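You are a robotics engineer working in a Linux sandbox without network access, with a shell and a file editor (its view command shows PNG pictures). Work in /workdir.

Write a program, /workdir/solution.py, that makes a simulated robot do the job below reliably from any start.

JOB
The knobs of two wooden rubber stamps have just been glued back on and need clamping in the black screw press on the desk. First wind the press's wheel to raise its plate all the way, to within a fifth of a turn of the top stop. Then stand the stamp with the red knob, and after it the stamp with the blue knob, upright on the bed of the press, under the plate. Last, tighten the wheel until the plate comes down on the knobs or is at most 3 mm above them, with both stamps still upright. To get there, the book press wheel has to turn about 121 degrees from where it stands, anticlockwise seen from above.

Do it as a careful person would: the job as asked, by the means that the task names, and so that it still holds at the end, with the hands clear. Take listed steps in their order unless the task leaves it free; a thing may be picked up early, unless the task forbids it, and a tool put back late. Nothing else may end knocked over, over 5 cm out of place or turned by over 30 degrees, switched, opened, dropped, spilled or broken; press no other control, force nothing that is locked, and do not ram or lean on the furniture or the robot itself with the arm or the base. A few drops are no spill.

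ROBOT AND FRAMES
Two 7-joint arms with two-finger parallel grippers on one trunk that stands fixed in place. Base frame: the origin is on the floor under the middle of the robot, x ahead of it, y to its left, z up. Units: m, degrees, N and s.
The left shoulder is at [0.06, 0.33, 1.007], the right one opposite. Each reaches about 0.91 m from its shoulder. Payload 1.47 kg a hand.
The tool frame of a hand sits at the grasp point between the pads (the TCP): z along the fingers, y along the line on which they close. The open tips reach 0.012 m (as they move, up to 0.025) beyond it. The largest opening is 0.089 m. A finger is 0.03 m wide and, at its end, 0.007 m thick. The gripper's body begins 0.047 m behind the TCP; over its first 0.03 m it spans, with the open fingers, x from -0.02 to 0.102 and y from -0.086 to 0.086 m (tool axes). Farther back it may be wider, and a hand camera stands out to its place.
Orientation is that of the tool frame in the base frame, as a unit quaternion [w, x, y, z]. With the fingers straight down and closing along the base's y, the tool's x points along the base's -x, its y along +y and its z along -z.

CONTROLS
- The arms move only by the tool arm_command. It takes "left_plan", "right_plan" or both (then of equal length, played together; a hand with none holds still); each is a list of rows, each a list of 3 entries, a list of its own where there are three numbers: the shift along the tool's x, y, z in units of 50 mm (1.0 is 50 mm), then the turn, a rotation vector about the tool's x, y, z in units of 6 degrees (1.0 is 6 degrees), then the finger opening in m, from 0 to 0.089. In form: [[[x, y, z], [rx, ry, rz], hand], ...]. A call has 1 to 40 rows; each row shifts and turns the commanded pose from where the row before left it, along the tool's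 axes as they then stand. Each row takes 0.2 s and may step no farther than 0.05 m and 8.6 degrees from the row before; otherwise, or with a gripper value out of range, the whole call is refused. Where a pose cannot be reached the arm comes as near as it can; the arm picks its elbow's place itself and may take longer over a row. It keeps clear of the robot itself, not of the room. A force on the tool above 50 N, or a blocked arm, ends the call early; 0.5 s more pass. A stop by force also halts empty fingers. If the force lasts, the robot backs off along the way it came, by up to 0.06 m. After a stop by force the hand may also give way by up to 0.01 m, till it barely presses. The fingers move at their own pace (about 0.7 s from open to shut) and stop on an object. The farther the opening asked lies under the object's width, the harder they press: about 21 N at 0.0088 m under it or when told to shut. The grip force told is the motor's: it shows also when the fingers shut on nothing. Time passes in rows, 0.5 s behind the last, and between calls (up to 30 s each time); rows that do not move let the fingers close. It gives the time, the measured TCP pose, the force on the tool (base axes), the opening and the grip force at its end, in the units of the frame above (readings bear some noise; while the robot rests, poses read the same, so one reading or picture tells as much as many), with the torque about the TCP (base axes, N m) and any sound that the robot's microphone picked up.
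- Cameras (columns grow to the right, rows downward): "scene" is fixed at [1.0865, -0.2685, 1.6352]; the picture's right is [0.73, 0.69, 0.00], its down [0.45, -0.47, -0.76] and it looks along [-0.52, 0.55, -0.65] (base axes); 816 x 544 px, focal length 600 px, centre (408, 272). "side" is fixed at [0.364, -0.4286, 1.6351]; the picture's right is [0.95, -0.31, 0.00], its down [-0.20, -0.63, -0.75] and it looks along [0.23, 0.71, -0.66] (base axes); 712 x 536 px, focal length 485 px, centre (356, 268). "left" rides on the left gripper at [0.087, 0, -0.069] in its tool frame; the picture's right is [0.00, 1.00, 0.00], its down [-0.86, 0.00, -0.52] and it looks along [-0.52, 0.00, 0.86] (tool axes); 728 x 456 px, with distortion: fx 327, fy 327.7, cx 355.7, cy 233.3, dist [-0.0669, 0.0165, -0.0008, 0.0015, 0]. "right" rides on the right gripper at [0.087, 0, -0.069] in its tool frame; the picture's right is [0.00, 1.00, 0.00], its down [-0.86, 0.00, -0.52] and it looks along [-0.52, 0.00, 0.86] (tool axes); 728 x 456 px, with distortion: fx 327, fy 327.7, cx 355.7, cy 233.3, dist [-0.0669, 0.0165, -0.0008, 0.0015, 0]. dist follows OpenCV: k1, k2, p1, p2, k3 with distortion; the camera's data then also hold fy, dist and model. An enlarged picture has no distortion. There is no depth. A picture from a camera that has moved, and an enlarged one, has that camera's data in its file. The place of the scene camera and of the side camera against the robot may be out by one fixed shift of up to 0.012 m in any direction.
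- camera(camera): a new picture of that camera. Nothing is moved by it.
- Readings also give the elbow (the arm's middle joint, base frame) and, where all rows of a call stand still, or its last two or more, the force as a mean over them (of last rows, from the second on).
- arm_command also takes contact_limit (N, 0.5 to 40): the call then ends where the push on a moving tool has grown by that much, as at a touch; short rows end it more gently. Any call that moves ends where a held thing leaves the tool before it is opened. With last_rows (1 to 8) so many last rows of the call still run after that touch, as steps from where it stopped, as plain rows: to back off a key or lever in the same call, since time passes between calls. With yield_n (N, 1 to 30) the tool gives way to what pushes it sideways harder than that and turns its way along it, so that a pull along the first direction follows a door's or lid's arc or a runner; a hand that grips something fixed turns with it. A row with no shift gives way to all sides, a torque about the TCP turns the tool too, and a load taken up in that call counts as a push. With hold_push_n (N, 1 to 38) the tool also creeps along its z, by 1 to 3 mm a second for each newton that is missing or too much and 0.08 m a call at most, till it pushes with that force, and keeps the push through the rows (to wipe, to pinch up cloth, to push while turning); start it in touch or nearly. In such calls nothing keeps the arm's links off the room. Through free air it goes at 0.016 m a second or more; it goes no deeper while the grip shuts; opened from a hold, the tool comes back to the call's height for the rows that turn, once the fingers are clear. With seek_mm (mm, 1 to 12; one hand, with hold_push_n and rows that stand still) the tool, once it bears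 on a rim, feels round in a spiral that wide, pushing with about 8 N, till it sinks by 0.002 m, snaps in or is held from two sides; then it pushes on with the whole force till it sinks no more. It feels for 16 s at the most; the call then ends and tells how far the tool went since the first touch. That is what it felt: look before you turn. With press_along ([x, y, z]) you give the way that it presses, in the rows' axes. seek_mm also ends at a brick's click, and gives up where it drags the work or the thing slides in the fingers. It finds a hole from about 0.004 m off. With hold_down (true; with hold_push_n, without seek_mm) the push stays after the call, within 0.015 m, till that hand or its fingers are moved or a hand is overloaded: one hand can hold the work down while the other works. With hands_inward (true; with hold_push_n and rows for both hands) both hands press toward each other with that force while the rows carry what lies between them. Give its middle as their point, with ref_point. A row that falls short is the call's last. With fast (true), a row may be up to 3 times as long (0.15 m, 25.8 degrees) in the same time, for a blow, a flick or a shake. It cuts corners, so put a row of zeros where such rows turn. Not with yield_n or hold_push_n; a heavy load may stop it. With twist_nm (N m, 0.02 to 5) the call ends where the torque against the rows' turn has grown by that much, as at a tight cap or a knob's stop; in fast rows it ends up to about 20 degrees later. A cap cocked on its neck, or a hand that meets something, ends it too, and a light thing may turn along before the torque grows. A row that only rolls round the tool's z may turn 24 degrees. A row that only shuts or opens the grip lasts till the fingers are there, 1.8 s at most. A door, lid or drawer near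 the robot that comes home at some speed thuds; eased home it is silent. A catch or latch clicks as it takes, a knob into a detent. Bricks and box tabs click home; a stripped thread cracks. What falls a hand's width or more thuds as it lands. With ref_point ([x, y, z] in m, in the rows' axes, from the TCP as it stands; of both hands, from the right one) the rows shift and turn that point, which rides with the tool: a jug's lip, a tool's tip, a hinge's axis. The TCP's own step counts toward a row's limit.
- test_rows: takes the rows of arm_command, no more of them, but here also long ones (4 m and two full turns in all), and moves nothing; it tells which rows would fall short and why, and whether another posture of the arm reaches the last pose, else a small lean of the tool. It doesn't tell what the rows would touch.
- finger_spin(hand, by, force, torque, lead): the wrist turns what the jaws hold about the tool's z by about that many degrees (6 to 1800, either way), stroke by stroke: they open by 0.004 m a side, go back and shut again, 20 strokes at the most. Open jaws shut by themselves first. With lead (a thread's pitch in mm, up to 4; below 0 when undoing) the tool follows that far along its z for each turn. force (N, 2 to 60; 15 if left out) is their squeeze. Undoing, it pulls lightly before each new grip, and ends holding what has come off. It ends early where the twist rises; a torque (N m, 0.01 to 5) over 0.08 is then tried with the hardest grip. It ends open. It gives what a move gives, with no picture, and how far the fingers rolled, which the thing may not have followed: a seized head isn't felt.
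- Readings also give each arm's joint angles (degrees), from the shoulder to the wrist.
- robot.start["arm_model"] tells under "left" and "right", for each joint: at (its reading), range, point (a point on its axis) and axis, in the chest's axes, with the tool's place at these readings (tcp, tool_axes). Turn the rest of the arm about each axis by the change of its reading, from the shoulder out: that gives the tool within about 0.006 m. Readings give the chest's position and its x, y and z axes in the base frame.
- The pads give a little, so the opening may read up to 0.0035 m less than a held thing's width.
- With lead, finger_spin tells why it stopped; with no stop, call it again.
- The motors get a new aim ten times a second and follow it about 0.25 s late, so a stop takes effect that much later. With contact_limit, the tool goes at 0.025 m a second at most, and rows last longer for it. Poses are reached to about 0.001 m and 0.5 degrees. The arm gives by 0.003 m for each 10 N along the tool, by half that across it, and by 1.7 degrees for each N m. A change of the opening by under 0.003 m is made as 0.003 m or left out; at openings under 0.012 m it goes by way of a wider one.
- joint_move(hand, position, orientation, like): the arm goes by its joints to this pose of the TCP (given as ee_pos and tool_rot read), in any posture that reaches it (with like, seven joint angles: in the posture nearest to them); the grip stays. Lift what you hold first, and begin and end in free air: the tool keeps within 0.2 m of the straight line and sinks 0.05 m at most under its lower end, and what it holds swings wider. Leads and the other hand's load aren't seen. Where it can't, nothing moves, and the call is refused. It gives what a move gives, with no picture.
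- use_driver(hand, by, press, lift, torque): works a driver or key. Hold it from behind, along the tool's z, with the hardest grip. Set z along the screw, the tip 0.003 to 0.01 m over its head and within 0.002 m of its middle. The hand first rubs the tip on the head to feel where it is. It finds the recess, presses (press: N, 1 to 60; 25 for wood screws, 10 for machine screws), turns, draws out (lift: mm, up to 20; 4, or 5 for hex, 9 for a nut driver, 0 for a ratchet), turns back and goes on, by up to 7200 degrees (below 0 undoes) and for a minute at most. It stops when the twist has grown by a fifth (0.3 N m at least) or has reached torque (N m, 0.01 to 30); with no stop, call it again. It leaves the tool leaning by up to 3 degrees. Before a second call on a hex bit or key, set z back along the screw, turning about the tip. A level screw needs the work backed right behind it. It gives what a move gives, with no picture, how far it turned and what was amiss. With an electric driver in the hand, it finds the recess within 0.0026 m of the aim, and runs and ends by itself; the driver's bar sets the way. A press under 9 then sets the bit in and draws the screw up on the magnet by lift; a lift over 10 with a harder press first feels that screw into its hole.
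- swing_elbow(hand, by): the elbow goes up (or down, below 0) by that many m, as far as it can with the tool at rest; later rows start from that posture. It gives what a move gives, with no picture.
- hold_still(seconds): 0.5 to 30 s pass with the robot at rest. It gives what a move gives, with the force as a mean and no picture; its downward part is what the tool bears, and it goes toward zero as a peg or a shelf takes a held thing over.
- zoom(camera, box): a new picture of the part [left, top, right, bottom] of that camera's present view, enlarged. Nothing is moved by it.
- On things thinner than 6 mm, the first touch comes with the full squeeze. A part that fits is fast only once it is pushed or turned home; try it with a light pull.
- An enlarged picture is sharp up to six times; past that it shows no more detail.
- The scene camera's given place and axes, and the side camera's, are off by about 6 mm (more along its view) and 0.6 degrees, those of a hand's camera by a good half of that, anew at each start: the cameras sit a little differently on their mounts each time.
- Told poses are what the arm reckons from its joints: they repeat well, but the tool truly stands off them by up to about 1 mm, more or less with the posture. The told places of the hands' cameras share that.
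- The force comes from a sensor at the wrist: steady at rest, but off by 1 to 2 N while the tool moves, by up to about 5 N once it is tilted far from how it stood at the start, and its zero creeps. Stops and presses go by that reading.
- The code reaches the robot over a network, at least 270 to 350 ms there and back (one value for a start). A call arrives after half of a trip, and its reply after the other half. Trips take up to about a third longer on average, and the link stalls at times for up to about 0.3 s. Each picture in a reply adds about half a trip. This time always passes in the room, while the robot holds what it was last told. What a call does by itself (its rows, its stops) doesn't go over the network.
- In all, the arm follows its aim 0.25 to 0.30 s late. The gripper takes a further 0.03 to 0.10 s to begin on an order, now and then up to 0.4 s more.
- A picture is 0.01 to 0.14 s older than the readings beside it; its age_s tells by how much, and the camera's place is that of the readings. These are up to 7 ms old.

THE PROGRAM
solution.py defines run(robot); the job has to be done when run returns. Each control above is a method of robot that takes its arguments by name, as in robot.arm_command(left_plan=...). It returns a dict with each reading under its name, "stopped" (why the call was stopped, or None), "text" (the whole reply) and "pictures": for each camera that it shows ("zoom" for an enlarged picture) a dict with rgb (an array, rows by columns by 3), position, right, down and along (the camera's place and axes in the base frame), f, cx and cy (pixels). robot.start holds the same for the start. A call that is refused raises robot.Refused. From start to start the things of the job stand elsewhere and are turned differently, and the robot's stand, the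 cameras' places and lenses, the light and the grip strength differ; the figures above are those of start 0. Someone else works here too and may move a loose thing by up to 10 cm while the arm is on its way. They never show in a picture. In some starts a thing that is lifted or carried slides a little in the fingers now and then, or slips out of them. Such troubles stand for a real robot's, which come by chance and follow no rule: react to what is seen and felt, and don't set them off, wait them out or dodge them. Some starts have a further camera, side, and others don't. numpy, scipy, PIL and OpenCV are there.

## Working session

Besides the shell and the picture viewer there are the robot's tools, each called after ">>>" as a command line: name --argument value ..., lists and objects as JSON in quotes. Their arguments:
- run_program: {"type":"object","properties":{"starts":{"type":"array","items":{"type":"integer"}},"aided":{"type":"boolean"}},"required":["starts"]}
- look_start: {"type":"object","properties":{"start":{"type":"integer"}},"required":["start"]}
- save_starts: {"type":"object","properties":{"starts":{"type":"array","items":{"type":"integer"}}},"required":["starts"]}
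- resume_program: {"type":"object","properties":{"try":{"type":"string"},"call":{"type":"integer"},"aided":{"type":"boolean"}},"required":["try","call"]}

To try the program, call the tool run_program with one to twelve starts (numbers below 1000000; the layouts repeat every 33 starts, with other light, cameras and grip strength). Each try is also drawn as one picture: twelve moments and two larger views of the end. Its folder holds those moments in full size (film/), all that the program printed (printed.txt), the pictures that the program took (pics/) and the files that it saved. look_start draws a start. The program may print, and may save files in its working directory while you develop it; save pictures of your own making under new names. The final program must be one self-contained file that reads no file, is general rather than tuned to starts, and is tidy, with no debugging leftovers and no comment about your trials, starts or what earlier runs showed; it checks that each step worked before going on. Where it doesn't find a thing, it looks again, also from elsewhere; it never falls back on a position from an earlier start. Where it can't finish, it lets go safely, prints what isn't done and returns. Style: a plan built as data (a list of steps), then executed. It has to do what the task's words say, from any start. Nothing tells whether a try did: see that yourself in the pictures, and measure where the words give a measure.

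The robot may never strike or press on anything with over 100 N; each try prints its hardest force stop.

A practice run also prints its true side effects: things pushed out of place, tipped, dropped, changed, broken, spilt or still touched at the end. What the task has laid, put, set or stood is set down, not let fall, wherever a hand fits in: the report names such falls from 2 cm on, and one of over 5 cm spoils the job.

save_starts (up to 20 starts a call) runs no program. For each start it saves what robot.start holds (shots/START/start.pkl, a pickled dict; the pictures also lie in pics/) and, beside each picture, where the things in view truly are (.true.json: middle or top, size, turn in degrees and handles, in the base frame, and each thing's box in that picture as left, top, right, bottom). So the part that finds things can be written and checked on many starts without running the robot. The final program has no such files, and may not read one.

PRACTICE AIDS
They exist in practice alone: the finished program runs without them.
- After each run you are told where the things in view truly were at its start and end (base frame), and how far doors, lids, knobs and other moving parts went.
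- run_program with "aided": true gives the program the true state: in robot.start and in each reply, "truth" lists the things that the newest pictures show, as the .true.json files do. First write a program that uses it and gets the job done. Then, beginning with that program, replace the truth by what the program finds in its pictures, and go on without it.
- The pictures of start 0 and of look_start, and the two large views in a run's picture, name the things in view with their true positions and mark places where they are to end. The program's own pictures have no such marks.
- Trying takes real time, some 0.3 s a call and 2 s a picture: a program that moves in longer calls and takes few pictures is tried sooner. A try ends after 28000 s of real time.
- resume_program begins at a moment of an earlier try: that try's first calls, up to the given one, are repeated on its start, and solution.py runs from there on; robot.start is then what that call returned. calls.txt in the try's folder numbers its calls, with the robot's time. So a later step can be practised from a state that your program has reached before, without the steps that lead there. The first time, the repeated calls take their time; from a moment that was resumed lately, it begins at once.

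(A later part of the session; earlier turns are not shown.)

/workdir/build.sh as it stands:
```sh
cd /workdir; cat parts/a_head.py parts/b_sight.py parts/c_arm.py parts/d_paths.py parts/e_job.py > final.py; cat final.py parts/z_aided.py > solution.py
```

```bash
cd /workdir && sh build.sh && wc -l parts/*.py final.py && cat parts/a_head.py parts/b_sight.py
```

```text
   207 parts/a_head.py
   226 parts/b_sight.py
   248 parts/c_arm.py
   152 parts/d_paths.py
   400 parts/e_job.py
    69 parts/z_aided.py
  1233 final.py
  2535 total
"""Clamp two rubber stamps in a screw press.

The press is found by fitting its outline to the pictures, the stamps by the
outline of their coloured knobs.  Every move is first played through on a
model of the arm.  PLAN, at the end, lists the steps.

Units are m, degrees and N.  The press frame has its origin on the desk under
the screw, x towards the back of the press and z up.
"""
from functools import cache, partial

import cv2
import numpy as np
from scipy import optimize
from scipy.sparse import csgraph
from scipy.spatial.transform import Rotation

UP = np.array([0.0, 0.0, 1.0])

DESK_Z = 0.76                   # where the search begins

# The press.
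BED = (0.13, 0.19)              # half depth, half width
BED_TOP = 0.026
PLATE = (0.12, 0.14)
PLATE_UNDER = 0.126             # at the top stop
PLATE_THICK = 0.014
PITCH = 0.025                   # travel of the plate in one turn
WHEEL_RADIUS = 0.11
WHEEL_Z = 0.291
CRANK_GRIP_Z = 0.342
CRANK_TOP = 0.362
RAISE_TURN = 121.0              # anticlockwise, as the job says

# Kept clear, whatever stands there: behind the press, beside the desk, and the rest of the desk.
SURROUNDINGS = [(0.72, 0, 0.5, 2, 0, 0, 2), (0, 1.5, 2, 1, 0, 0, 0.55),
                (0.3, -1.53, 0.48, 1, 0, 0, 0.15), (0.3, -0.6, 0.28, 0.38, 0, 0, 0.12)]
DESK_AIR = (0, 0, 0.3, 1, 0, 0, 0.085)      # where a stamp may stand unseen
DOORSTEP = -0.18                # x of a stamp that is just clear of the bed

# Views for a hand's camera: target in the press frame, distance, elevation.
PRESS_VIEWS = [((0, 0, 0.15), 0.42, 42), ((-0.03, -0.03, 0.15), 0.45, 72)]
SEARCH_VIEWS = [((-0.07, 0, 0.07), 0.27, 24), ((-0.2, -0.15, 0), 0.35, 65), ((-0.15, -0.42, 0), 0.35, 65),
                ((-0.2, 0.12, 0), 0.35, 65), ((-0.05, 0, 0.07), 0.3, 20)]

# A stamp: height over its foot and radius, up the knob.
KNOB = np.array([[0.021, 0.0078], [0.032, 0.0069], [0.043, 0.006], [0.061, 0.0138], [0.075, 0.012], [0.079, 0.003]])
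BULB_Z, BULB_RADIUS = KNOB[3]
STAMP_HEIGHT = 0.08
BLOCK_RADIUS = 0.034
BLOCK_TOP = 0.021
KNOB_GRIP_Z = 0.052

# The hand.
WIDE, AJAR, HOLDING, SHUT = 0.089, 0.056, 0.028, 0.0
KNOB_WIDTH, CRANK_WIDTH = (0.022, 0.032), (0.016, 0.03)     # openings that tell of a good grip
KNOB_AHEAD, CRANK_AHEAD = 0.011, 0.003                      # how far beyond the TCP they are held
TIP_AHEAD, TIP_HALF_WIDTH = 0.012, 0.011                    # of the wide open fingers
CAMERA_AT, CAMERA_DIP = np.array([0.087, 0, -0.069]), 31.2
GIVE = 0.00015                  # of the arm, for each newton
HARDEST_PUSH = 36.0             # on the crank
STROKE = 35.0                   # the wheel's turn between two grips


class Trouble(Exception):
    """A step did not work."""


class Hopeless(Trouble):
    """A step did not work in any of the ways that were tried."""


# ---------------------------------------------------------------- geometry

def unit(v):
    return v / np.linalg.norm(v, axis=-1, keepdims=True)


def wrap(angle):
    return (angle + 180.0) % 360.0 - 180.0


def heading(angle):
    """Level unit vector(s) in the direction of angle."""
    a = np.radians(angle)
    return np.stack([np.cos(a), np.sin(a), np.zeros_like(a)], -1)


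def bearing(v):
    return np.degrees(np.arctan2(v[..., 1], v[..., 0]))


def yawed(angle):
    """Rotation(s) about the vertical."""
    x = heading(angle)
    return np.stack([x, heading(angle + 90.0), np.broadcast_to(UP, x.shape)], -1)


def tool_axes(azimuth, dip):
    """Fingers along azimuth and dip below level, closing level, camera on top."""
    azimuth, dip = np.broadcast_arrays(azimuth, dip)
    ahead, d = heading(azimuth), np.radians(dip)[..., None]
    z = np.cos(d) * ahead - np.sin(d) * UP
    x = np.sin(d) * ahead + np.cos(d) * UP
    return np.stack([x, np.cross(z, x), z], -1)


def turn_between(a, b):
    """Rotation vector(s) in a's axes, in radians, from a to b."""
    return Rotation.from_matrix(np.swapaxes(a, -1, -2) @ b).as_rotvec()


def between(start, end, step, turn):
    """The poses that lead from start to end in even steps."""
    (p0, r0), (p1, r1) = start, end
    spin = turn_between(r0, r1)
    need = max(np.linalg.norm(p1 - p0, axis=-1).max() / step,
               np.degrees(np.linalg.norm(spin, axis=-1).max()) / turn)
    n = max(1, int(np.ceil(need)))
    return [(p0 + (p1 - p0) * k / n, r0 @ Rotation.from_rotvec(spin * k / n).as_matrix())
            for k in range(1, n + 1)]


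class Press:
    """Where the press stands, and how its wheel and plate stand."""

    def __init__(self, origin, yaw, drop=RAISE_TURN / 360.0 * PITCH, crank=None):
        self.origin, self.yaw = np.array(origin, float), float(yaw)
        self.drop = drop        # of the plate below the top stop
        self.crank = crank      # its direction from the screw, in the press frame

    def world(self, points):
        return self.origin + np.asarray(points, float) @ yawed(self.yaw).T

    def local(self, points):
        return (points - self.origin) @ yawed(self.yaw)

    def crank_at(self, angle, z=CRANK_GRIP_Z):
        return self.world(WHEEL_RADIUS * heading(angle) + z * UP)

    def turn_to(self, angle):
        """Note that the crank has come to angle by less than half a turn."""
        if self.crank is not None:
            self.drop -= wrap(angle - self.crank) / 360 * PITCH
        self.crank = angle

    def on_bed(self, point):
        return bool(np.all(np.abs(self.local(point)[:2]) < BED))

    def under_plate(self, stamp):
        return stamp.upright and bool(np.all(np.abs(self.local(stamp.foot)[:2]) < np.array(PLATE) - 0.028))

    def way_out(self, points, tool):
        """The level shift, against the way that the fingers point, that brings points clear of the bed."""
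        ahead, local = unit(tool[..., 2] * (1 - UP)), self.local(points)
        inside = np.maximum(local[..., 0] - DOORSTEP, 0) * (np.abs(local[..., 1]) < BED[1])
        return -(inside / np.maximum(ahead @ heading(self.yaw), 0.5))[..., None] * ahead

    def solids(self, crank=True):
        """Upright prisms: x, y, half depth, half width, corner radius, bottom, top."""
        under = PLATE_UNDER - self.drop
        solids = [(0, 0, *BED, 0, 0, BED_TOP),
                  (0, 0, *PLATE, 0, under, under + PLATE_THICK),
                  (0, 0, 0, 0.165, 0.027, 0, 0.23),
                  (0, 0, 0, 0, WHEEL_RADIUS + 0.01, WHEEL_Z - 0.01, WHEEL_Z + 0.012)]
        if crank and self.crank is None:
            solids.append((0, 0, 0, 0, WHEEL_RADIUS + 0.015, WHEEL_Z, CRANK_TOP))
        elif crank:
            solids.append((*WHEEL_RADIUS * heading(self.crank)[:2], 0, 0, 0.015, WHEEL_Z, CRANK_TOP))
        return solids


class Stamp:
    """A stamp's place: the middle of its foot, and its axis from foot to knob."""

    def __init__(self, foot, axis=UP):
        self.foot, self.axis = np.array(foot, float), unit(np.array(axis, float))

    def at(self, height):
        return self.foot + height * self.axis

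    def world(self, points):
        side = unit(np.cross(self.axis, [1.0, 0, 0] if self.upright else UP))
        return self.foot + points @ [side, np.cross(self.axis, side), self.axis]

    @property
    def upright(self):
        return self.axis[2] > 0.9

    def solids(self, press):
        x, y, z = press.local(self.foot)
        if self.upright:
            return [(x, y, 0, 0, BLOCK_RADIUS, 0, z + BLOCK_TOP), (x, y, 0, 0, 0.015, 0, z + STAMP_HEIGHT)]
        parts = [(press.local(self.at(height)), radius) for height, radius in ((0.01, 0.034), (0.06, 0.02))]
        return [(p[0], p[1], 0, 0, radius, 0, p[2] + 0.018) for p, radius in parts]


def distance_to(solids, points):
    """Distance of points (press frame) from the nearest prism or the desk."""
    nearest = points[..., 2].copy()
    for x, y, depth, width, radius, bottom, top in solids:
        dx, dy = np.abs(points[..., 0] - x) - depth, np.abs(points[..., 1] - y) - width
        side = np.hypot(np.maximum(dx, 0), np.maximum(dy, 0)) - radius
        rise = np.maximum(bottom - points[..., 2], points[..., 2] - top)
        np.minimum(nearest, np.hypot(np.maximum(side, 0), np.maximum(rise, 0)), out=nearest)
    return nearest


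# ---------------------------------------------------------------- seeing

SPHERE = unit(np.array([(x, y, z) for x in (-1, 0, 1) for y in (-1, 0, 1) for z in (-1, 0, 1) if x or y or z], float))


def box(x, y, z):
    return np.array([(a, b, c) for a in x for b in y for c in z], float)


def tubes(line, radius):
    return [np.vstack([a + radius * SPHERE, b + radius * SPHERE]) for a, b in zip(line, line[1:])]


def lathe(profile):
    """A convex body of revolution from (height, radius) pairs."""
    return np.vstack([radius * heading(np.arange(0.0, 360, 30)) + z * UP for z, radius in profile])


KNOB_PARTS = [lathe(KNOB[:3]), lathe(KNOB[2:])]


def plate_part(press):
    under = PLATE_UNDER - press.drop
    return press.world(box((-PLATE[0], PLATE[0]), (-PLATE[1], PLATE[1]), (under, under + PLATE_THICK)))


def black_parts(press):
    """The black parts of the press, each as the corners of a convex body."""
    half = np.array([(0, 0.165, 0.03), (0, 0.165, 0.158), (0, 0.152, 0.19), (0, 0.12, 0.203)])
    parts = [box((-BED[0] + 0.001, BED[0] - 0.001), (-BED[1] + 0.001, BED[1] - 0.001), (0.001, BED_TOP - 0.001)),
             lathe([(0.177, 0.027), (0.235, 0.027)])]
    parts += tubes(np.vstack([half, half[::-1] * [1, -1, 1]]), 0.016)
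    parts += tubes(WHEEL_RADIUS * heading((press.crank or 0) + np.linspace(0, 360, 17)) + WHEEL_Z * UP, 0.0075)
    return [press.world(part) for part in parts] + [plate_part(press)]


def maximise(score, guess, steps, calls):
    simplex = np.vstack([np.zeros(len(steps)), np.eye(len(steps))])
    found = optimize.minimize(lambda x: -score(guess + x * steps), simplex[0], method="Nelder-Mead",
                              options={"initial_simplex": simplex, "maxfev": calls, "xatol": 0.02, "fatol": 1e9})
    return guess + found.x * steps, -found.fun


class Picture:
    """A picture without distortion, and its camera.  A hand's own fingers count as unseen."""

    def __init__(self, data, hand=None):
        self.eye = np.array(data["position"], float)
        self.axes = Rotation.from_matrix([data["right"], data["down"], data["along"]]).as_matrix()
        self.lens = np.array([[data["f"], 0, data["cx"]], [0, data.get("fy", data["f"]), data["cy"]], [0, 0, 1.0]])
        rgb = cv2.undistort(np.ascontiguousarray(data["rgb"]), self.lens, np.array(data.get("dist", [0.0] * 5)))
        self.logs = np.log(cv2.GaussianBlur(rgb.astype(np.float32), (0, 0), 0.8) + 8)
        self.seen = np.ones(rgb.shape[:2], np.float32)
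        if hand is not None:
            self.eye += hand.pose[1] @ hand.camera_shift
            y = hand.width / 2
            finger = np.vstack([box((-0.017, 0.017), (y, y + 0.01), (0.024 - 0.1 * y,)),
                                box((-0.017, 0.017), (y, y + 0.02), (-0.02,)),
                                box((-0.017, 0.017), (y, y + 0.06), (-0.05,))])
            self.seen -= self.cover([hand.pose[0] + finger * [1, side, 1] @ hand.pose[1].T for side in (1, -1)])

    def project(self, points):
        seen = (points - self.eye) @ (self.lens @ self.axes).T
        return np.where(seen[..., 2:] > 0.005, seen[..., :2] / np.maximum(seen[..., 2:], 0.005), -1e4)

    def on_level(self, pixel, z):
        """Where the ray through a pixel comes down to the height z."""
        ray = np.linalg.solve(self.lens @ self.axes, [*pixel, 1.0])
        return self.eye + ray * (z - self.eye[2]) / min(ray[2], -1e-6)

    def sample(self, image, points):
        """The image's values where the points show; zero outside it."""
        pixels = self.project(points).astype(np.float32)
        rows = pixels.reshape(len(pixels), -1, 2)
        return cv2.remap(image, rows, None, cv2.INTER_LINEAR).reshape(pixels.shape[:-1] + image.shape[2:])

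    def cover(self, parts):
        """The share of each pixel that some convex bodies cover."""
        mask = np.zeros(self.seen.shape, np.uint8)
        for part in parts:
            pixels = self.project(part)
            if np.abs(pixels).max() < 1e4:
                cv2.fillConvexPoly(mask, cv2.convexHull(np.rint(16 * pixels).astype(np.int32)), 1, cv2.LINE_8, 4)
        return mask

    def darkness(self):
        """From 1 for black to -1 for bright, against the picture's own brightness."""
        red = self.logs[..., 0]
        return np.clip((np.median(red) - 0.45 - red) / 0.25, -1, 1) * self.seen

    def darker(self, reach):
        """From 1 to -1: how much darker each pixel is than those within reach pixels of it."""
        bright = np.exp(self.logs[..., 0])
        around = cv2.GaussianBlur(bright, (0, 0), reach)
        return np.tanh(5 * (around - bright) / around) * self.seen

    def painted(self, colour):
        """Which pixels have the colour of that knob, even where it mirrors the desk, and which have it in full."""
        red, green, blue = np.moveaxis(self.logs, 2, 0)
        purple = red + blue - 2 * green      # about the same for wood, black and white
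        purple -= np.median(purple) + 4 * np.exp(-green)
        if colour == "red":
            return (purple > 0.14) & (red - blue > 0.4), (purple > 0.3) & (red - blue > 0.7)
        return ((purple > 0.14) | (red - blue < -0.25)) & (red - blue < 0.5), (purple > 0.14) & (red - blue < -0.1)


def search_press(pictures):
    """The likeliest places of the press: black, with brighter ground all round it."""
    rim = heading(np.arange(0.0, 360, 22.5))
    edge = np.array([(x, y, 0) for x in np.linspace(-1, 1, 5) for y in np.linspace(-1, 1, 7) if 1 in (abs(x), abs(y))])
    black = np.vstack([edge * [BED[0] - 0.02, BED[1] - 0.02, 0] + BED_TOP * UP,
                       edge * [PLATE[0] - 0.02, PLATE[1] - 0.02, 0] + PLATE_UNDER * UP, WHEEL_RADIUS * rim + WHEEL_Z * UP])
    ground = np.vstack([edge * [BED[0] + 0.03, BED[1] + 0.03, 0], (WHEEL_RADIUS + 0.03) * rim + WHEEL_Z * UP])
    places = box(np.arange(0, 1.25, 0.025), np.arange(-1.25, 1.25, 0.025), (DESK_Z,))
    places = places[np.abs(np.hypot(*places.T[:2]) - 0.85) < 0.4]
    views = [(picture, cv2.GaussianBlur(picture.darkness(), (0, 0), 3)) for picture in pictures]
    yaws = bearing(places) + np.arange(-80, 81, 10)[:, None]
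    scores = np.zeros(yaws.shape)
    for row, yaw in zip(scores, yaws):
        inside, outside = (places[:, None] + points @ yawed(yaw).transpose(0, 2, 1) for points in (black, ground))
        for picture, dark in views:
            row += np.minimum(picture.sample(dark, inside).mean(1), 0.5 - picture.sample(dark, outside).mean(1))
    best = np.argmax(scores.max(0))
    return [Press(places[best], yaws[np.argmax(scores[:, best]), best] + turn) for turn in (0, -40, 40)]


def fit_press(press, pictures, step):
    """Move the press until its black parts cover the dark of the pictures; also gives how well they do."""
    views = [(picture, picture.darker(1000 * step) + 10 * step * picture.darkness()) for picture in pictures]
    weights = [1 / max(int(picture.cover(black_parts(press)).sum()), 5000) for picture in pictures]

    def moved(x):
        return Press(x[:3], x[3], press.drop, press.crank)

    def score(x):
        parts = black_parts(moved(x))
        return np.dot(weights, [cv2.sumElems(dark * picture.cover(parts))[0] for picture, dark in views]) / len(views)

    x, match = maximise(score, np.array([*press.origin, press.yaw]), step * np.array([1, 1, 0.5, 250]), 200)
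    return moved(x), match


def find_crank(press, pictures, angles):
    """The angle at which a brown crank stands out best from what lies behind it, and how well."""
    radii = WHEEL_RADIUS + np.linspace(-0.006, 0.006, 7)
    feet = press.world((radii[:, None, None] * heading(angles)).reshape(-1, 3))
    round_head = np.arange(0.0, 360, 30)
    z = np.r_[np.full(12, 0.349), 0.315, 0.315, 0.327, 0.327, 0.338, 0.338]
    radius = np.r_[np.full(12, 0.012), 0.009, 0.009, 0.0102, 0.0102, 0.0113, 0.0113][:, None]
    across, upward, _ = heading(np.r_[round_head, [0, 180] * 3]).T
    middles = feet[:, None] + z[:, None] * UP
    spokes = heading(angles[:, None] + np.repeat([0, 90, 180, 270], 6)) * np.tile(np.linspace(0.04, 0.095, 6), 4)[:, None]
    spokes = press.world(spokes + WHEEL_Z * UP)
    score = np.zeros(len(angles))
    for picture in pictures:
        ray = unit(middles - picture.eye)
        side = unit(np.cross(ray, UP))
        outward = across[:, None] * side + upward[:, None] * np.cross(side, ray)
        gap = 0.001 + 2 * np.linalg.norm(press.origin + WHEEL_Z * UP - picture.eye) / picture.lens[0, 0]
        inner, outer = (picture.sample(picture.logs, middles + (radius + s) * outward) for s in (-gap, gap))
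        red, green, blue = np.moveaxis(inner, 2, 0)
        brown = np.clip((red - green - 0.15) / 0.2, 0, 1) * np.clip((red - green - 0.6 * (green - blue)) / 0.15, 0, 1)
        contrast = np.tanh(np.linalg.norm(outer - inner, axis=2) / 0.4)
        score += (brown * contrast).mean(1).reshape(len(radii), -1).max(0)
        reach = 0.01 * picture.lens[0, 0] / np.linalg.norm(press.origin + WHEEL_Z * UP - picture.eye)
        score += 0.5 * picture.sample(picture.darker(reach), spokes).mean(1)
    return angles[np.argmax(score)], score.max() / len(pictures)


def find_stamp(press, picture, colour):
    """The stamp, upright or fallen, whose knob best fits a patch of that colour on the desk; else None."""
    paint, full = picture.painted(colour)
    seen = (picture.seen > picture.cover([plate_part(press)])).astype(np.uint8)
    _, labels, stats, middles = cv2.connectedComponentsWithStats(paint & seen)
    best, best_match = None, 0.6
    for label in np.flatnonzero(stats[1:, cv2.CC_STAT_AREA] >= 40) + 1:
        patch, area = labels == label, stats[label, cv2.CC_STAT_AREA]
        near = np.array([picture.on_level(middles[label], press.origin[2] + z) for z in (0.015, 0.05, 0.085)])
        x, y, _ = press.local(near).T
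        size = area * (np.linalg.norm(near - picture.eye, axis=1) / picture.lens[0, 0]) ** 2
        likely = (-0.36 < x) & (x < 0.15) & (-0.66 < y) & (y < 0.33) & (0.0002 < size) & (size < 0.0025)
        if not likely.any() or full[patch].mean() < 0.25:
            continue

        def match(stamp):
            knob = picture.cover([stamp.world(part) for part in KNOB_PARTS])
            both, shown = cv2.countNonZero(knob & patch), cv2.countNonZero(knob & seen)
            return both / (area + shown - both + 0.2 * (cv2.countNonZero(knob) - shown))

        for stamp, fit in stamp_fits(press, picture, middles[label], match):
            if fit > best_match:
                best, best_match = stamp, fit
    return best


def stamp_fits(press, picture, pixel, match):
    """For each way that a stamp can rest, the best fit near a pixel and its match."""
    fits = []
    bonus = 0.25 * np.linalg.norm(picture.on_level(pixel, press.origin[2]) - picture.eye)
    for level in press.origin[2] + np.array([0, BED_TOP]):
        guess = picture.on_level(pixel, level + 0.055)[:2]
        x, fit = maximise(lambda x: match(Stamp([*x, level])), guess, np.array([0.005, 0.005]), 60)
        if press.on_bed(np.array([*x, level])) == (level > press.origin[2]):
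            fits.append((Stamp([*x, level]), fit + bonus))
    if max((fit for _, fit in fits), default=0) > 0.88:
        return fits
    for level in press.origin[2] + BULB_RADIUS + np.array([0, BED_TOP]):
        def fallen(x, z=level):
            axis = tool_axes(x[2], np.clip(x[3], -25, 25))[:, 2]
            return Stamp([*x[:2], z] - BULB_Z * axis, axis)

        middle = picture.on_level(pixel, level)
        starts = [np.array([*(middle + 0.008 * heading(a))[:2], a, 5]) for a in np.arange(0.0, 360, 30)]
        guess = max(starts, key=lambda x: match(fallen(x)))
        x, fit = maximise(lambda x: match(fallen(x)), guess, np.array([0.004, 0.004, 15, 10]), 150)
        if press.on_bed(fallen(x).at(BULB_Z)) == (level > press.origin[2] + BED_TOP):
            fits.append((fallen(x), fit))
    return fits


def knob_level(hand, colour):
    """How high the top of a held knob shows between the fingers, in about m; zero if it doesn't show."""
    picture = hand.picture()
    rows, _ = np.nonzero(picture.painted(colour)[1] & picture.cover([hand.pose[0] + 0.035 * SPHERE]))
    return 0.16 * (len(picture.seen) - np.percentile(rows, 3)) / picture.lens[1, 1] if len(rows) > 200 else 0.0
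```

```bash
cd /workdir && cat parts/c_arm.py parts/d_paths.py
```

```text
# ---------------------------------------------------------------- the arms

def hand_balls(opening):
    """The hand as balls in the tool frame: x, y, z, radius."""
    y = opening / 2
    pair = [(0.009, y + 0.004, 0.017, 0.006), (-0.009, y + 0.004, 0.017, 0.006),
            (0.009, y + 0.006, -0.005, 0.007), (-0.009, y + 0.006, -0.005, 0.007),
            (0, y + 0.015, -0.028, 0.014), (0, y + 0.028, -0.048, 0.014),
            (0.019, 0.032, -0.056, 0.009), (0.003, 0.025, -0.074, 0.025), (0, 0.025, -0.11, 0.033),
            (-0.046, 0.01, -0.097, 0.014), (-0.046, 0.01, -0.116, 0.014)]
    middle = [(0.003, 0, -0.074, 0.025), (0.087, 0, -0.086, 0.024), (0.055, 0, -0.112, 0.012),
              (0, 0, -0.16, 0.042), (0, 0, -0.21, 0.042), (0, 0, -0.25, 0.048)]
    return np.array(pair + [(x, -y, z, r) for x, y, z, r in pair] + middle)


class Arm:
    """Kinematics of one arm, for many postures at a time."""

    LINK_RADII = np.array([0.07, 0.075, 0.07, 0.06, 0.055, 0.075])

    def __init__(self, start, side):
        model = start["arm_model"][side]
        chest, axes = np.array(start["chest position"]), np.array(start["chest axes"])
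        self.zero = np.array(model["at"])
        self.low, self.high = np.array(model["range"], float).T
        self.points = np.array(model["point"]) @ axes + chest
        self.axes = unit(np.array(model["axis"]) @ axes)
        self.tcp = np.array(model["tcp"]) @ axes + chest
        self.tool = Rotation.from_matrix((np.array(model["tool_axes"]) @ axes).T).as_matrix()
        self.shoulder = self.points[0]
        self.cross = np.cross(np.eye(3), self.axes[:, None])

    def forward(self, q):
        """TCP, tool axes, and a point and the axis of each joint."""
        angles = np.radians(q - self.zero)
        turn, shift = np.tile(np.eye(3), (len(q), 1, 1)), np.zeros((len(q), 3))
        points, axes = [], []
        for point, axis, k, a in zip(self.points, self.axes, self.cross, angles.T):
            points.append(turn @ point + shift)
            axes.append(turn @ axis)
            turn = turn @ (np.eye(3) + np.sin(a)[:, None, None] * k + (1 - np.cos(a))[:, None, None] * (k @ k))
            shift = points[-1] - turn @ point
        return turn @ self.tcp + shift, turn @ self.tool, np.stack(points, 1), np.stack(axes, 1)

    def solve(self, q, pose, rounds):
        """Go to pose with the least joint motion, as the arm does; gives the postures and their miss."""
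        for left in range(rounds, -1, -1):
            tcp, tool, points, axes = self.forward(q)
            miss = np.hstack([pose[0] - tcp, 0.15 * np.cross(tool, pose[1], axis=-2).sum(-1)])
            if left == 0:
                return q, np.linalg.norm(miss, axis=1) + 0.01 * np.linalg.norm(tool - pose[1], axis=(1, 2))
            jac = np.concatenate([np.cross(axes, tcp[:, None] - points), 0.3 * axes], 2)
            gain = np.linalg.solve(jac.transpose(0, 2, 1) @ jac + 1e-4 * np.eye(6), miss[..., None])
            step = np.degrees(jac @ gain)[..., 0]
            step *= 25 / np.maximum(25, np.abs(step).max(1, keepdims=True))
            q = np.clip(q + step, self.low, self.high)

    def slack(self, q):
        """Degrees to the nearest joint limit or to the stretched elbow."""
        return np.minimum(np.minimum(q - self.low, self.high - q).min(1), q[:, 3] - 27)

    def elbow_up(self, q):
        """Above zero for postures that a joint move keeps to: the elbow over the wrist, or pointing upward."""
        points = self.forward(q)[2]
        line, elbow = unit(points[:, 4] - self.shoulder), points[:, 3] - self.shoulder
        out, upward = (unit(v - line * (v * line).sum(1, keepdims=True)) for v in (elbow, UP))
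        return np.maximum((out * upward).sum(1) - 0.55, 5 * (points[:, 3, 2] - points[:, 4, 2]))

    def balls(self, q, opening):
        """Middles of the balls of the links and of the hand."""
        tcp, tool, points, axes = self.forward(q)
        elbow, wrist = points[:, 3], points[:, 4]
        back = axes[:, 4] * np.sign(((elbow - wrist) * axes[:, 4]).sum(1))[:, None]
        links = [(points[:, 0] + points[:, 2]) / 2, elbow] + [wrist + s * back for s in (0.26, 0.17, 0.09, 0)]
        return np.stack(links, 1), tcp[:, None] + hand_balls(opening)[:, :3] @ tool.transpose(0, 2, 1)

    def postures(self, point, count, rng):
        """Random postures that face point, to start solving from."""
        q = rng.uniform([-70, -60, -100, 50, -120, -70, -120], [70, 90, 100, 160, 120, 90, 120], (count, 7))
        q[:, 0] += np.sign(self.axes[0, 2]) * bearing(point - self.shoulder)
        flipped = rng.random(count) < 0.3
        q[flipped, 4] = wrap(q[flipped, 4] + 180)
        q[flipped, 6] = wrap(q[flipped, 6] + 180)
        return np.clip(q, self.low, self.high)


class Room:
    """What one arm has to keep clear of."""

    def __init__(self, press, solids, arm, other):
        self.press, self.arm = press, arm
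        links, hand = other.arm.balls(other.joints[None], WIDE)
        balls = zip(press.local(np.vstack([links[0], hand[0, -5:]])), [*Arm.LINK_RADII, *[0.09] * 5])
        posts = zip(press.local(np.array([np.zeros(3), other.arm.shoulder])), (0.06, 0.08), (2.0, 0.35))
        self.solids = (solids + SURROUNDINGS + [(x, y, 0, 0, r, z - r, z + r) for (x, y, z), r in balls]
                       + [(x, y, 0, 0, r, 0, top) for (x, y, _), r, top in posts])

    def clearance(self, q, opening):
        """The least room round the links, and round the hand."""
        links, hand = self.arm.balls(q, opening)
        radii = hand_balls(opening)[:, 3]
        for_links = (distance_to(self.solids, self.press.local(links)) - Arm.LINK_RADII).min(1)
        for_hand = (distance_to(self.solids, self.press.local(hand)) - radii).min(1)
        outer = np.concatenate([links[:, -1:], hand[:, [0, 5, 11, 16, -5, -3, -1]]], 1)
        column = np.minimum(outer[..., 2:], self.arm.shoulder[2]) * UP + self.arm.shoulder * (1 - UP)
        own = np.minimum(np.linalg.norm(outer - column, axis=2), np.linalg.norm(outer - links[:, :1], axis=2))
        return np.minimum(for_links, own.min(1) - 0.15), for_hand

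    def rate(self, q, path, strict=True):
        """Cost of following each of a batch of paths from the postures q; infinite if it can't be done.

        A path is a list of (positions, tool axes, opening, points of the load in the tool frame).
        """
        cost, live = np.zeros(len(q)), np.arange(len(q))
        least = np.full((len(q), 3), np.inf)
        cost += 1.5 * (1 - np.cos(np.radians(q[:, 1]))) + 0.5 * (1 - np.cos(np.radians(q[:, 2])))
        for before, (p, r, opening, load) in zip(path[:1] + path, path):
            steps = between((before[0][live], before[1][live]), (p[live], r[live]), 0.03, 9)
            keep = np.arange(len(live))
            for step_p, step_r in steps:
                pose = step_p[keep], step_r[keep]
                after, miss = self.arm.solve(q, pose, 2)
                links, hand = self.clearance(after, opening)
                if load is not None:
                    held = self.press.local(pose[0][:, None] + load[live] @ pose[1].transpose(0, 2, 1))
                    hand = np.minimum(hand, distance_to(self.solids, held).min(1))
                move, slack = np.abs(after - q).max(1), self.arm.slack(after)
                least[live] = np.minimum(least[live], np.stack([slack, links, hand], 1))
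                cost[live] += (move / 40) ** 2
                fine = (miss < 0.003) & (move < 30) & (least[live] > ([6, 0.008, 0.002] if strict else [1, 0, -0.003])).all(1)
                cost[live[~fine]] = np.inf
                q, live, keep = after[fine], live[fine], keep[fine]
                if not len(live):
                    return cost
        tight = np.clip(1 - least / [30, 0.05, 0.02], 0, 1)
        return cost + (tight ** 2) @ [3, 2, 3]

    def route(self, start, goal, opening, rng):
        """Postures that lead by straight joint moves from start to goal, the last included; else None."""
        vias = start + rng.random((1500, 1)) * (goal - start) + rng.uniform(5, 60, (1500, 1)) * rng.normal(size=(1500, 7))
        vias = vias[(self.arm.slack(vias) > 15) & (self.arm.elbow_up(vias) > 0.1)]
        stops = np.vstack([start, goal, vias[np.minimum(*self.clearance(vias, opening)) > 0.07][:150]])
        tcps = self.arm.forward(stops)[0]
        ends = np.maximum(np.minimum(*self.clearance(stops[:2], opening)), -0.02)
        lengths = np.linalg.norm(stops[:, None] - stops, axis=2) + 200 * np.linalg.norm(tcps[:, None] - tcps, axis=2) + 20

        @cache
        def clear(a, b):
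            """The room that is asked for grows with the distance from the route's ends."""
            q = np.linspace(stops[a], stops[b], 3 + int(np.abs(stops[a] - stops[b]).max() / 1.5))
            far = np.linalg.norm(self.arm.forward(q)[0][:, None] - tcps[:2], axis=2)
            need = np.minimum((ends + 0.15 * far).min(1) - 0.004, 0.05)
            return ((np.minimum(*self.clearance(q, opening)) > need).all()
                    and (self.arm.elbow_up(q[np.abs(q - start).max(1) > 35]) > -0.1).all())

        for _ in range(600):
            before, way = csgraph.dijkstra(lengths, indices=0, return_predecessors=True)[1], [1]
            if before[1] < 0:
                break
            while way[0] != 0:
                way.insert(0, before[way[0]])
            blocked = [(a, b) for a, b in zip(way, way[1:]) if not clear(a, b)]
            if not blocked:
                return stops[way[1:]]
            for a, b in blocked:
                lengths[a, b] = np.inf
        return None


class Hand:
    """Commands for one hand, and its latest readings."""

    def __init__(self, robot, side):
        self.robot, self.side, self.arm = robot, side, Arm(robot.start, side)
        self.opening = WIDE
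        self.camera_shift = np.zeros(3)     # from its given place to its true one, in the tool frame
        self.read(robot.start)
        self.aim = self.pose

    def read(self, reply):
        w, x, y, z = reply[self.side + "_tool_rot"]
        self.pose = np.array(reply[self.side + "_ee_pos"]), Rotation.from_quat([x, y, z, w]).as_matrix()
        self.joints = np.array(reply[self.side + "_joint angles"])
        self.force = np.array(reply[self.side + "_force"])
        self.width = reply[self.side + "_grip_width"]
        self.stopped = reply["stopped"]

    def picture(self):
        return Picture(self.robot.camera(camera=self.side)["pictures"][self.side], self)

    def follow(self, poses, opening=None, step=0.03, turn=7.0, **limits):
        """Go straight from pose to pose; False if the call was stopped on the way."""
        self.opening = self.opening if opening is None else opening
        rows, (p, r) = [], self.aim
        for pose in poses:
            for next_p, next_r in between((p, r), pose[:2], step, turn):
                rows.append([(r.T @ (next_p - p) / 0.05).tolist(),
                             (np.degrees(turn_between(r, next_r)) / 6).tolist(), self.opening])
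                p, r = next_p, next_r
        for first in range(0, len(rows), 40):
            self.read(self.robot.arm_command(**{self.side + "_plan": rows[first:first + 40]}, **limits))
            if self.stopped:
                self.aim = self.pose
                return False
        self.aim = p, r
        if np.linalg.norm(self.pose[0] - p) > 0.015 or np.linalg.norm(turn_between(self.pose[1], r)) > 0.1:
            self.aim = self.pose
            raise Trouble("the arm fell short of its aim")
        return True

    def move(self, poses, opening=None, **how):
        """Like follow, for a way that has to be free."""
        if not self.follow(poses, opening, **how):
            raise Trouble("the hand was stopped: " + self.stopped)

    def shift(self, by, **how):
        return self.follow([(self.aim[0] + by, self.aim[1])], **how)

    def grip(self, opening):
        if opening != self.opening:
            self.follow([self.aim], opening)

    def holds(self):
        return self.opening == SHUT and self.width > 0.008

    def is_at(self, posture):
        """Whether the tool stands as it would in that posture."""
        tcp, tool, _, _ = self.arm.forward(posture[None])
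        return np.linalg.norm(tcp[0] - self.pose[0]) < 0.005 and np.linalg.norm(tool[0] - self.pose[1]) < 0.05

    def swing(self, goal):
        """A straight joint move to the posture goal, in short legs; False if the arm took another posture."""
        start = self.joints
        legs = int(np.ceil((np.abs(goal - start).max() - 5) / 45))
        for leg in range(1, max(legs, not self.is_at(goal)) + 1):
            q = start + (goal - start) * leg / max(legs, 1)
            tcp, tool, _, _ = self.arm.forward(q[None])
            x, y, z, w = Rotation.from_matrix(tool[0]).as_quat().tolist()
            self.read(self.robot.joint_move(hand=self.side, position=tcp[0].tolist(),
                                            orientation=[w, x, y, z], like=q.tolist()))
            self.aim = self.pose if self.stopped else (tcp[0], tool[0])
            if self.stopped:
                raise Trouble("the arm was stopped: " + self.stopped)
            if np.abs(self.joints - q).max() > 20:
                return False
        return True


# ---------------------------------------------------------------- paths
#
# A "way" holds the free choices of a path, such as the dip of the hand; its
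# values are arrays, so that many ways can be tried at once.

def pick(way, index):
    return {name: value[index] for name, value in way.items()}


def ways_to_look(press, rng, count, target, distance, elevation):
    """Random poses from which the hand's camera shows target above the fingers, and how little each is liked."""
    aside, under = rng.uniform(-80, 80, count) * rng.choice([0.3, 1], count), rng.uniform(0, 25, count)
    farther, higher = rng.uniform(-0.2, 0.2, count), rng.uniform(-5, 5, count)
    eye = target - (distance * (1 + farther))[:, None] * tool_axes(press.yaw + aside, elevation + higher)[..., 2]
    tool = tool_axes(press.yaw + aside, elevation + higher + under - CAMERA_DIP)
    way = {"tcp": eye - tool @ CAMERA_AT, "tool": tool}
    return way, (aside / 30) ** 2 + (under / 15) ** 2 + (farther / 0.15) ** 2


def ways_to_touch(press, rng, count):
    """Random poses over the desk before the press, with the fingers pointing steeply down."""
    spot = rng.uniform([-0.225, -0.14, 0.125], [-0.185, 0.14, 0.125], (count, 3))
    aside, dip = rng.uniform(-60, 60, count), rng.uniform(55, 80, count)
    way = {"tcp": press.world(spot), "tool": tool_axes(press.yaw + aside, dip)}
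    return way, (aside / 40) ** 2 + ((dip - 70) / 15) ** 2 + ((spot[:, 1] - 0.08) / 0.08) ** 2


def ways_to_wind(rng, count):
    way = {"dip": rng.uniform(20, 45, count), "aside": rng.uniform(-15, 15, count)}
    return way, ((way["dip"] - 28) / 15) ** 2 + (way["aside"] / 15) ** 2


def stroke_poses(press, shoulder, start, turn, way):
    """Poses for one stroke of the crank.  The hand turns with it, so that it can't roll in the fingers."""
    azimuth = bearing(press.crank_at(start + turn / 2) - shoulder) + way["aside"] - turn / 2
    poses = []
    for gone in np.linspace(0, turn, 1 + int(np.ceil(abs(turn) / 6))):
        tool = tool_axes(azimuth + gone, way["dip"])
        poses.append((press.crank_at(start + gone) - CRANK_AHEAD * tool[..., 2], tool))
    return poses


def over_crank(pose):
    """The pose from which the open fingers come down round the crank."""
    return pose[0] + 0.05 * UP - 0.03 * pose[1][..., 2], pose[1]


def winding_path(press, shoulder, turn, way):
    stroke = np.sign(turn) * STROKE
    starts = press.crank + stroke * np.arange(np.ceil(turn / stroke))
    poses = [pose for start in starts for pose in stroke_poses(press, shoulder, start, stroke, way)]
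    return [(*pose, AJAR, None) for pose in [over_crank(poses[0]), *poses, over_crank(poses[-1])]]


def slot_depth(dip, facing):
    """How far inside the plate's edge a held knob gets before the gripper's body nears that edge."""
    d, f = np.radians(dip), np.radians(facing)
    headroom = PLATE_UNDER - BED_TOP - KNOB_GRIP_Z - 0.006
    by_front = (0.047 + KNOB_AHEAD) * np.cos(d) - 0.028 * np.sin(d)
    by_top = (headroom - 0.028 / np.cos(d)) / np.tan(d)
    return np.maximum(by_front, by_top) * np.cos(f) - 0.041 * np.abs(np.sin(f)) - 0.004


def add_detours(press, rng, stamp, way):
    """Let some ways lead round what stands between the stamp and its spot; gives the extra length."""
    count = len(way["spot"])
    start, end = (np.append(np.minimum(p[..., :1], DOORSTEP), p[..., 1:2], -1)
                  for p in (press.local(stamp.foot), way["spot"]))
    via = start + rng.uniform(0.15, 0.85, (count, 1)) * (end - start)
    via[:, 0] = np.where(rng.random(count) < 0.5, via[:, 0], rng.uniform(-0.245, -0.1, count))
    way["via"] = np.append(via, np.zeros((count, 1)), 1)
    return np.hypot(*(via - start).T) + np.hypot(*(via - end).T) - np.hypot(*(end - start).T)


def ways_into_press(press, rng, stamp, other, heights, count):
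    """Random ways to stand an upright stamp under the plate, leaving room for the other one."""
    dip = rng.uniform(13, 20, count)
    azimuth, facing = (rng.uniform(-most, most, count) * rng.choice([0.3, 1], count) for most in (100, 25))
    y, depth = rng.uniform(-0.09, 0.09, count), slot_depth(dip, facing)
    way = {"dip": dip, "roll": np.zeros(count), "azimuth": press.yaw + azimuth, "facing": facing,
           "spot": np.stack([depth - PLATE[0], y, np.full(count, BED_TOP)], 1),
           "height": rng.choice(heights, count), "hold": np.full(count, KNOB_AHEAD)}
    dislike = (azimuth / 60) ** 2 + ((0.058 - depth) / 0.008) ** 2 + add_detours(press, rng, stamp, way) / 0.02
    if other is not None and press.under_plate(other):
        gap = np.abs(y - press.local(other.foot)[1])
        dislike += np.where(gap < 0.08, np.inf, ((gap - 0.11) / 0.025) ** 2)
    else:
        far_side = -np.sign(press.local(stamp.foot if other is None else other.foot)[1])
        dislike += ((y - 0.06 * far_side) / 0.02) ** 2
    return way, np.where(depth < 0.035, np.inf, dislike)


def ways_onto_desk(press, rng, stamp, other, shoulder, count):
    """Random ways to stand a stamp on the desk before the press, taking it from above if it can be."""
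    spot = rng.uniform([-0.215, -0.2, 0], [-0.18, 0.12, 0], (count, 3))
    if not stamp.upright:
        spot[::2, 1] = np.clip(press.local(stamp.foot)[1] + rng.normal(0, 0.04, len(spot[::2])), -0.45, 0.12)
    dip = rng.uniform(13, 85, count) if stamp.upright else rng.uniform(15, 65, count)
    way = {"dip": dip, "roll": rng.choice([0.0] if stamp.upright else [0.0, 180.0], count), "spot": spot,
           "azimuth": bearing(stamp.foot - shoulder) + rng.uniform(-110, 110, count),
           "facing": bearing(press.world(spot) - shoulder) - press.yaw + rng.uniform(-110, 110, count),
           "height": rng.choice([0.01, 0.037, 0.1] if stamp.upright else [0.03, 0.06, 0.1], count),
           "hold": np.full(count, 0.008 if stamp.upright else 0.016)}
    dislike = add_detours(press, rng, stamp, way) / 0.03 + (way["height"] / 0.035) ** 2
    if stamp.upright:
        dislike += ((dip - 55) / 30) ** 2 + ((spot[:, 1] - 0.05) / 0.04) ** 2
    else:
        dislike += ((dip - 30) / 20) ** 2 + np.abs(spot[:, 1] - press.local(stamp.foot)[1]) / 0.1
    if other is not None and not press.under_plate(other):
        dislike[np.hypot(*(spot - press.local(other.foot)).T[:2]) < 0.11] = np.inf
    return way, dislike


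def carrying_path(press, stamp, way):
    """The named poses for taking a stamp by its knob and standing it on its spot (press frame)."""
    grasp = tool_axes(0.0, way["dip"]) @ yawed(way["roll"])
    if stamp.upright:
        taken = yawed(way["azimuth"]) @ grasp
    else:
        down = unit(stamp.axis * stamp.axis[2] - UP)
        taken = np.stack([down, np.cross(stamp.axis, down), stamp.axis], -1) @ grasp
    stood = yawed(press.yaw + way["facing"]) @ grasp
    halfway = taken @ Rotation.from_rotvec(turn_between(taken, stood) / 2).as_matrix()
    hold = way["hold"][:, None]
    ring = [BLOCK_RADIUS * heading(a) + z * UP for a in np.arange(0.0, 360, 45) for z in (0, BLOCK_TOP)]
    load = (np.array(ring + [0.05 * UP, STAMP_HEIGHT * UP]) - KNOB_GRIP_Z * UP) @ grasp + hold[:, None] * UP

    def holding(knob, tool, opening, load=None):
        return knob - hold * tool[..., 2], tool, opening, load

    def aloft(point, least=0.0):
        return point * (1 - UP) + np.maximum(press.origin[2] + KNOB_GRIP_Z + way["height"][:, None], least) * UP

    knob, end = stamp.at(KNOB_GRIP_Z), press.world(way["spot"]) + KNOB_GRIP_Z * UP
    out = press.way_out(knob, taken) if stamp.upright and press.on_bed(stamp.foot) else 0.0
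    roofed = np.any(out)
    door = end + press.way_out(end, stood)
    back = door - 0.01 * unit(stood[..., 2] * (1 - UP))
    return {"look": holding(knob + out if roofed else knob + 0.075 * UP - 0.04 * taken[..., 2], taken, WIDE),
            "near": holding(knob + 0.8 * out if roofed else knob + 0.045 * UP, taken, AJAR),
            "grip": holding(knob, taken, AJAR),
            "lift": holding(knob + 0.004 * UP, taken, HOLDING),
            "free": holding(aloft(knob + out, knob[2] + 0.008), taken, HOLDING),
            "via": holding(aloft(press.world(way["via"])), halfway, HOLDING, load),
            "there": holding(aloft(door), stood, HOLDING, load),
            "door": holding(door + 0.01 * UP, stood, HOLDING, load),
            "inside": holding(end + 0.003 * UP, stood, HOLDING, load),
            "down": holding(end, stood, AJAR),
            "back": holding(back, stood, AJAR),
            "away": holding(back + 0.08 * UP - 0.03 * stood[..., 2], stood, AJAR)}
```

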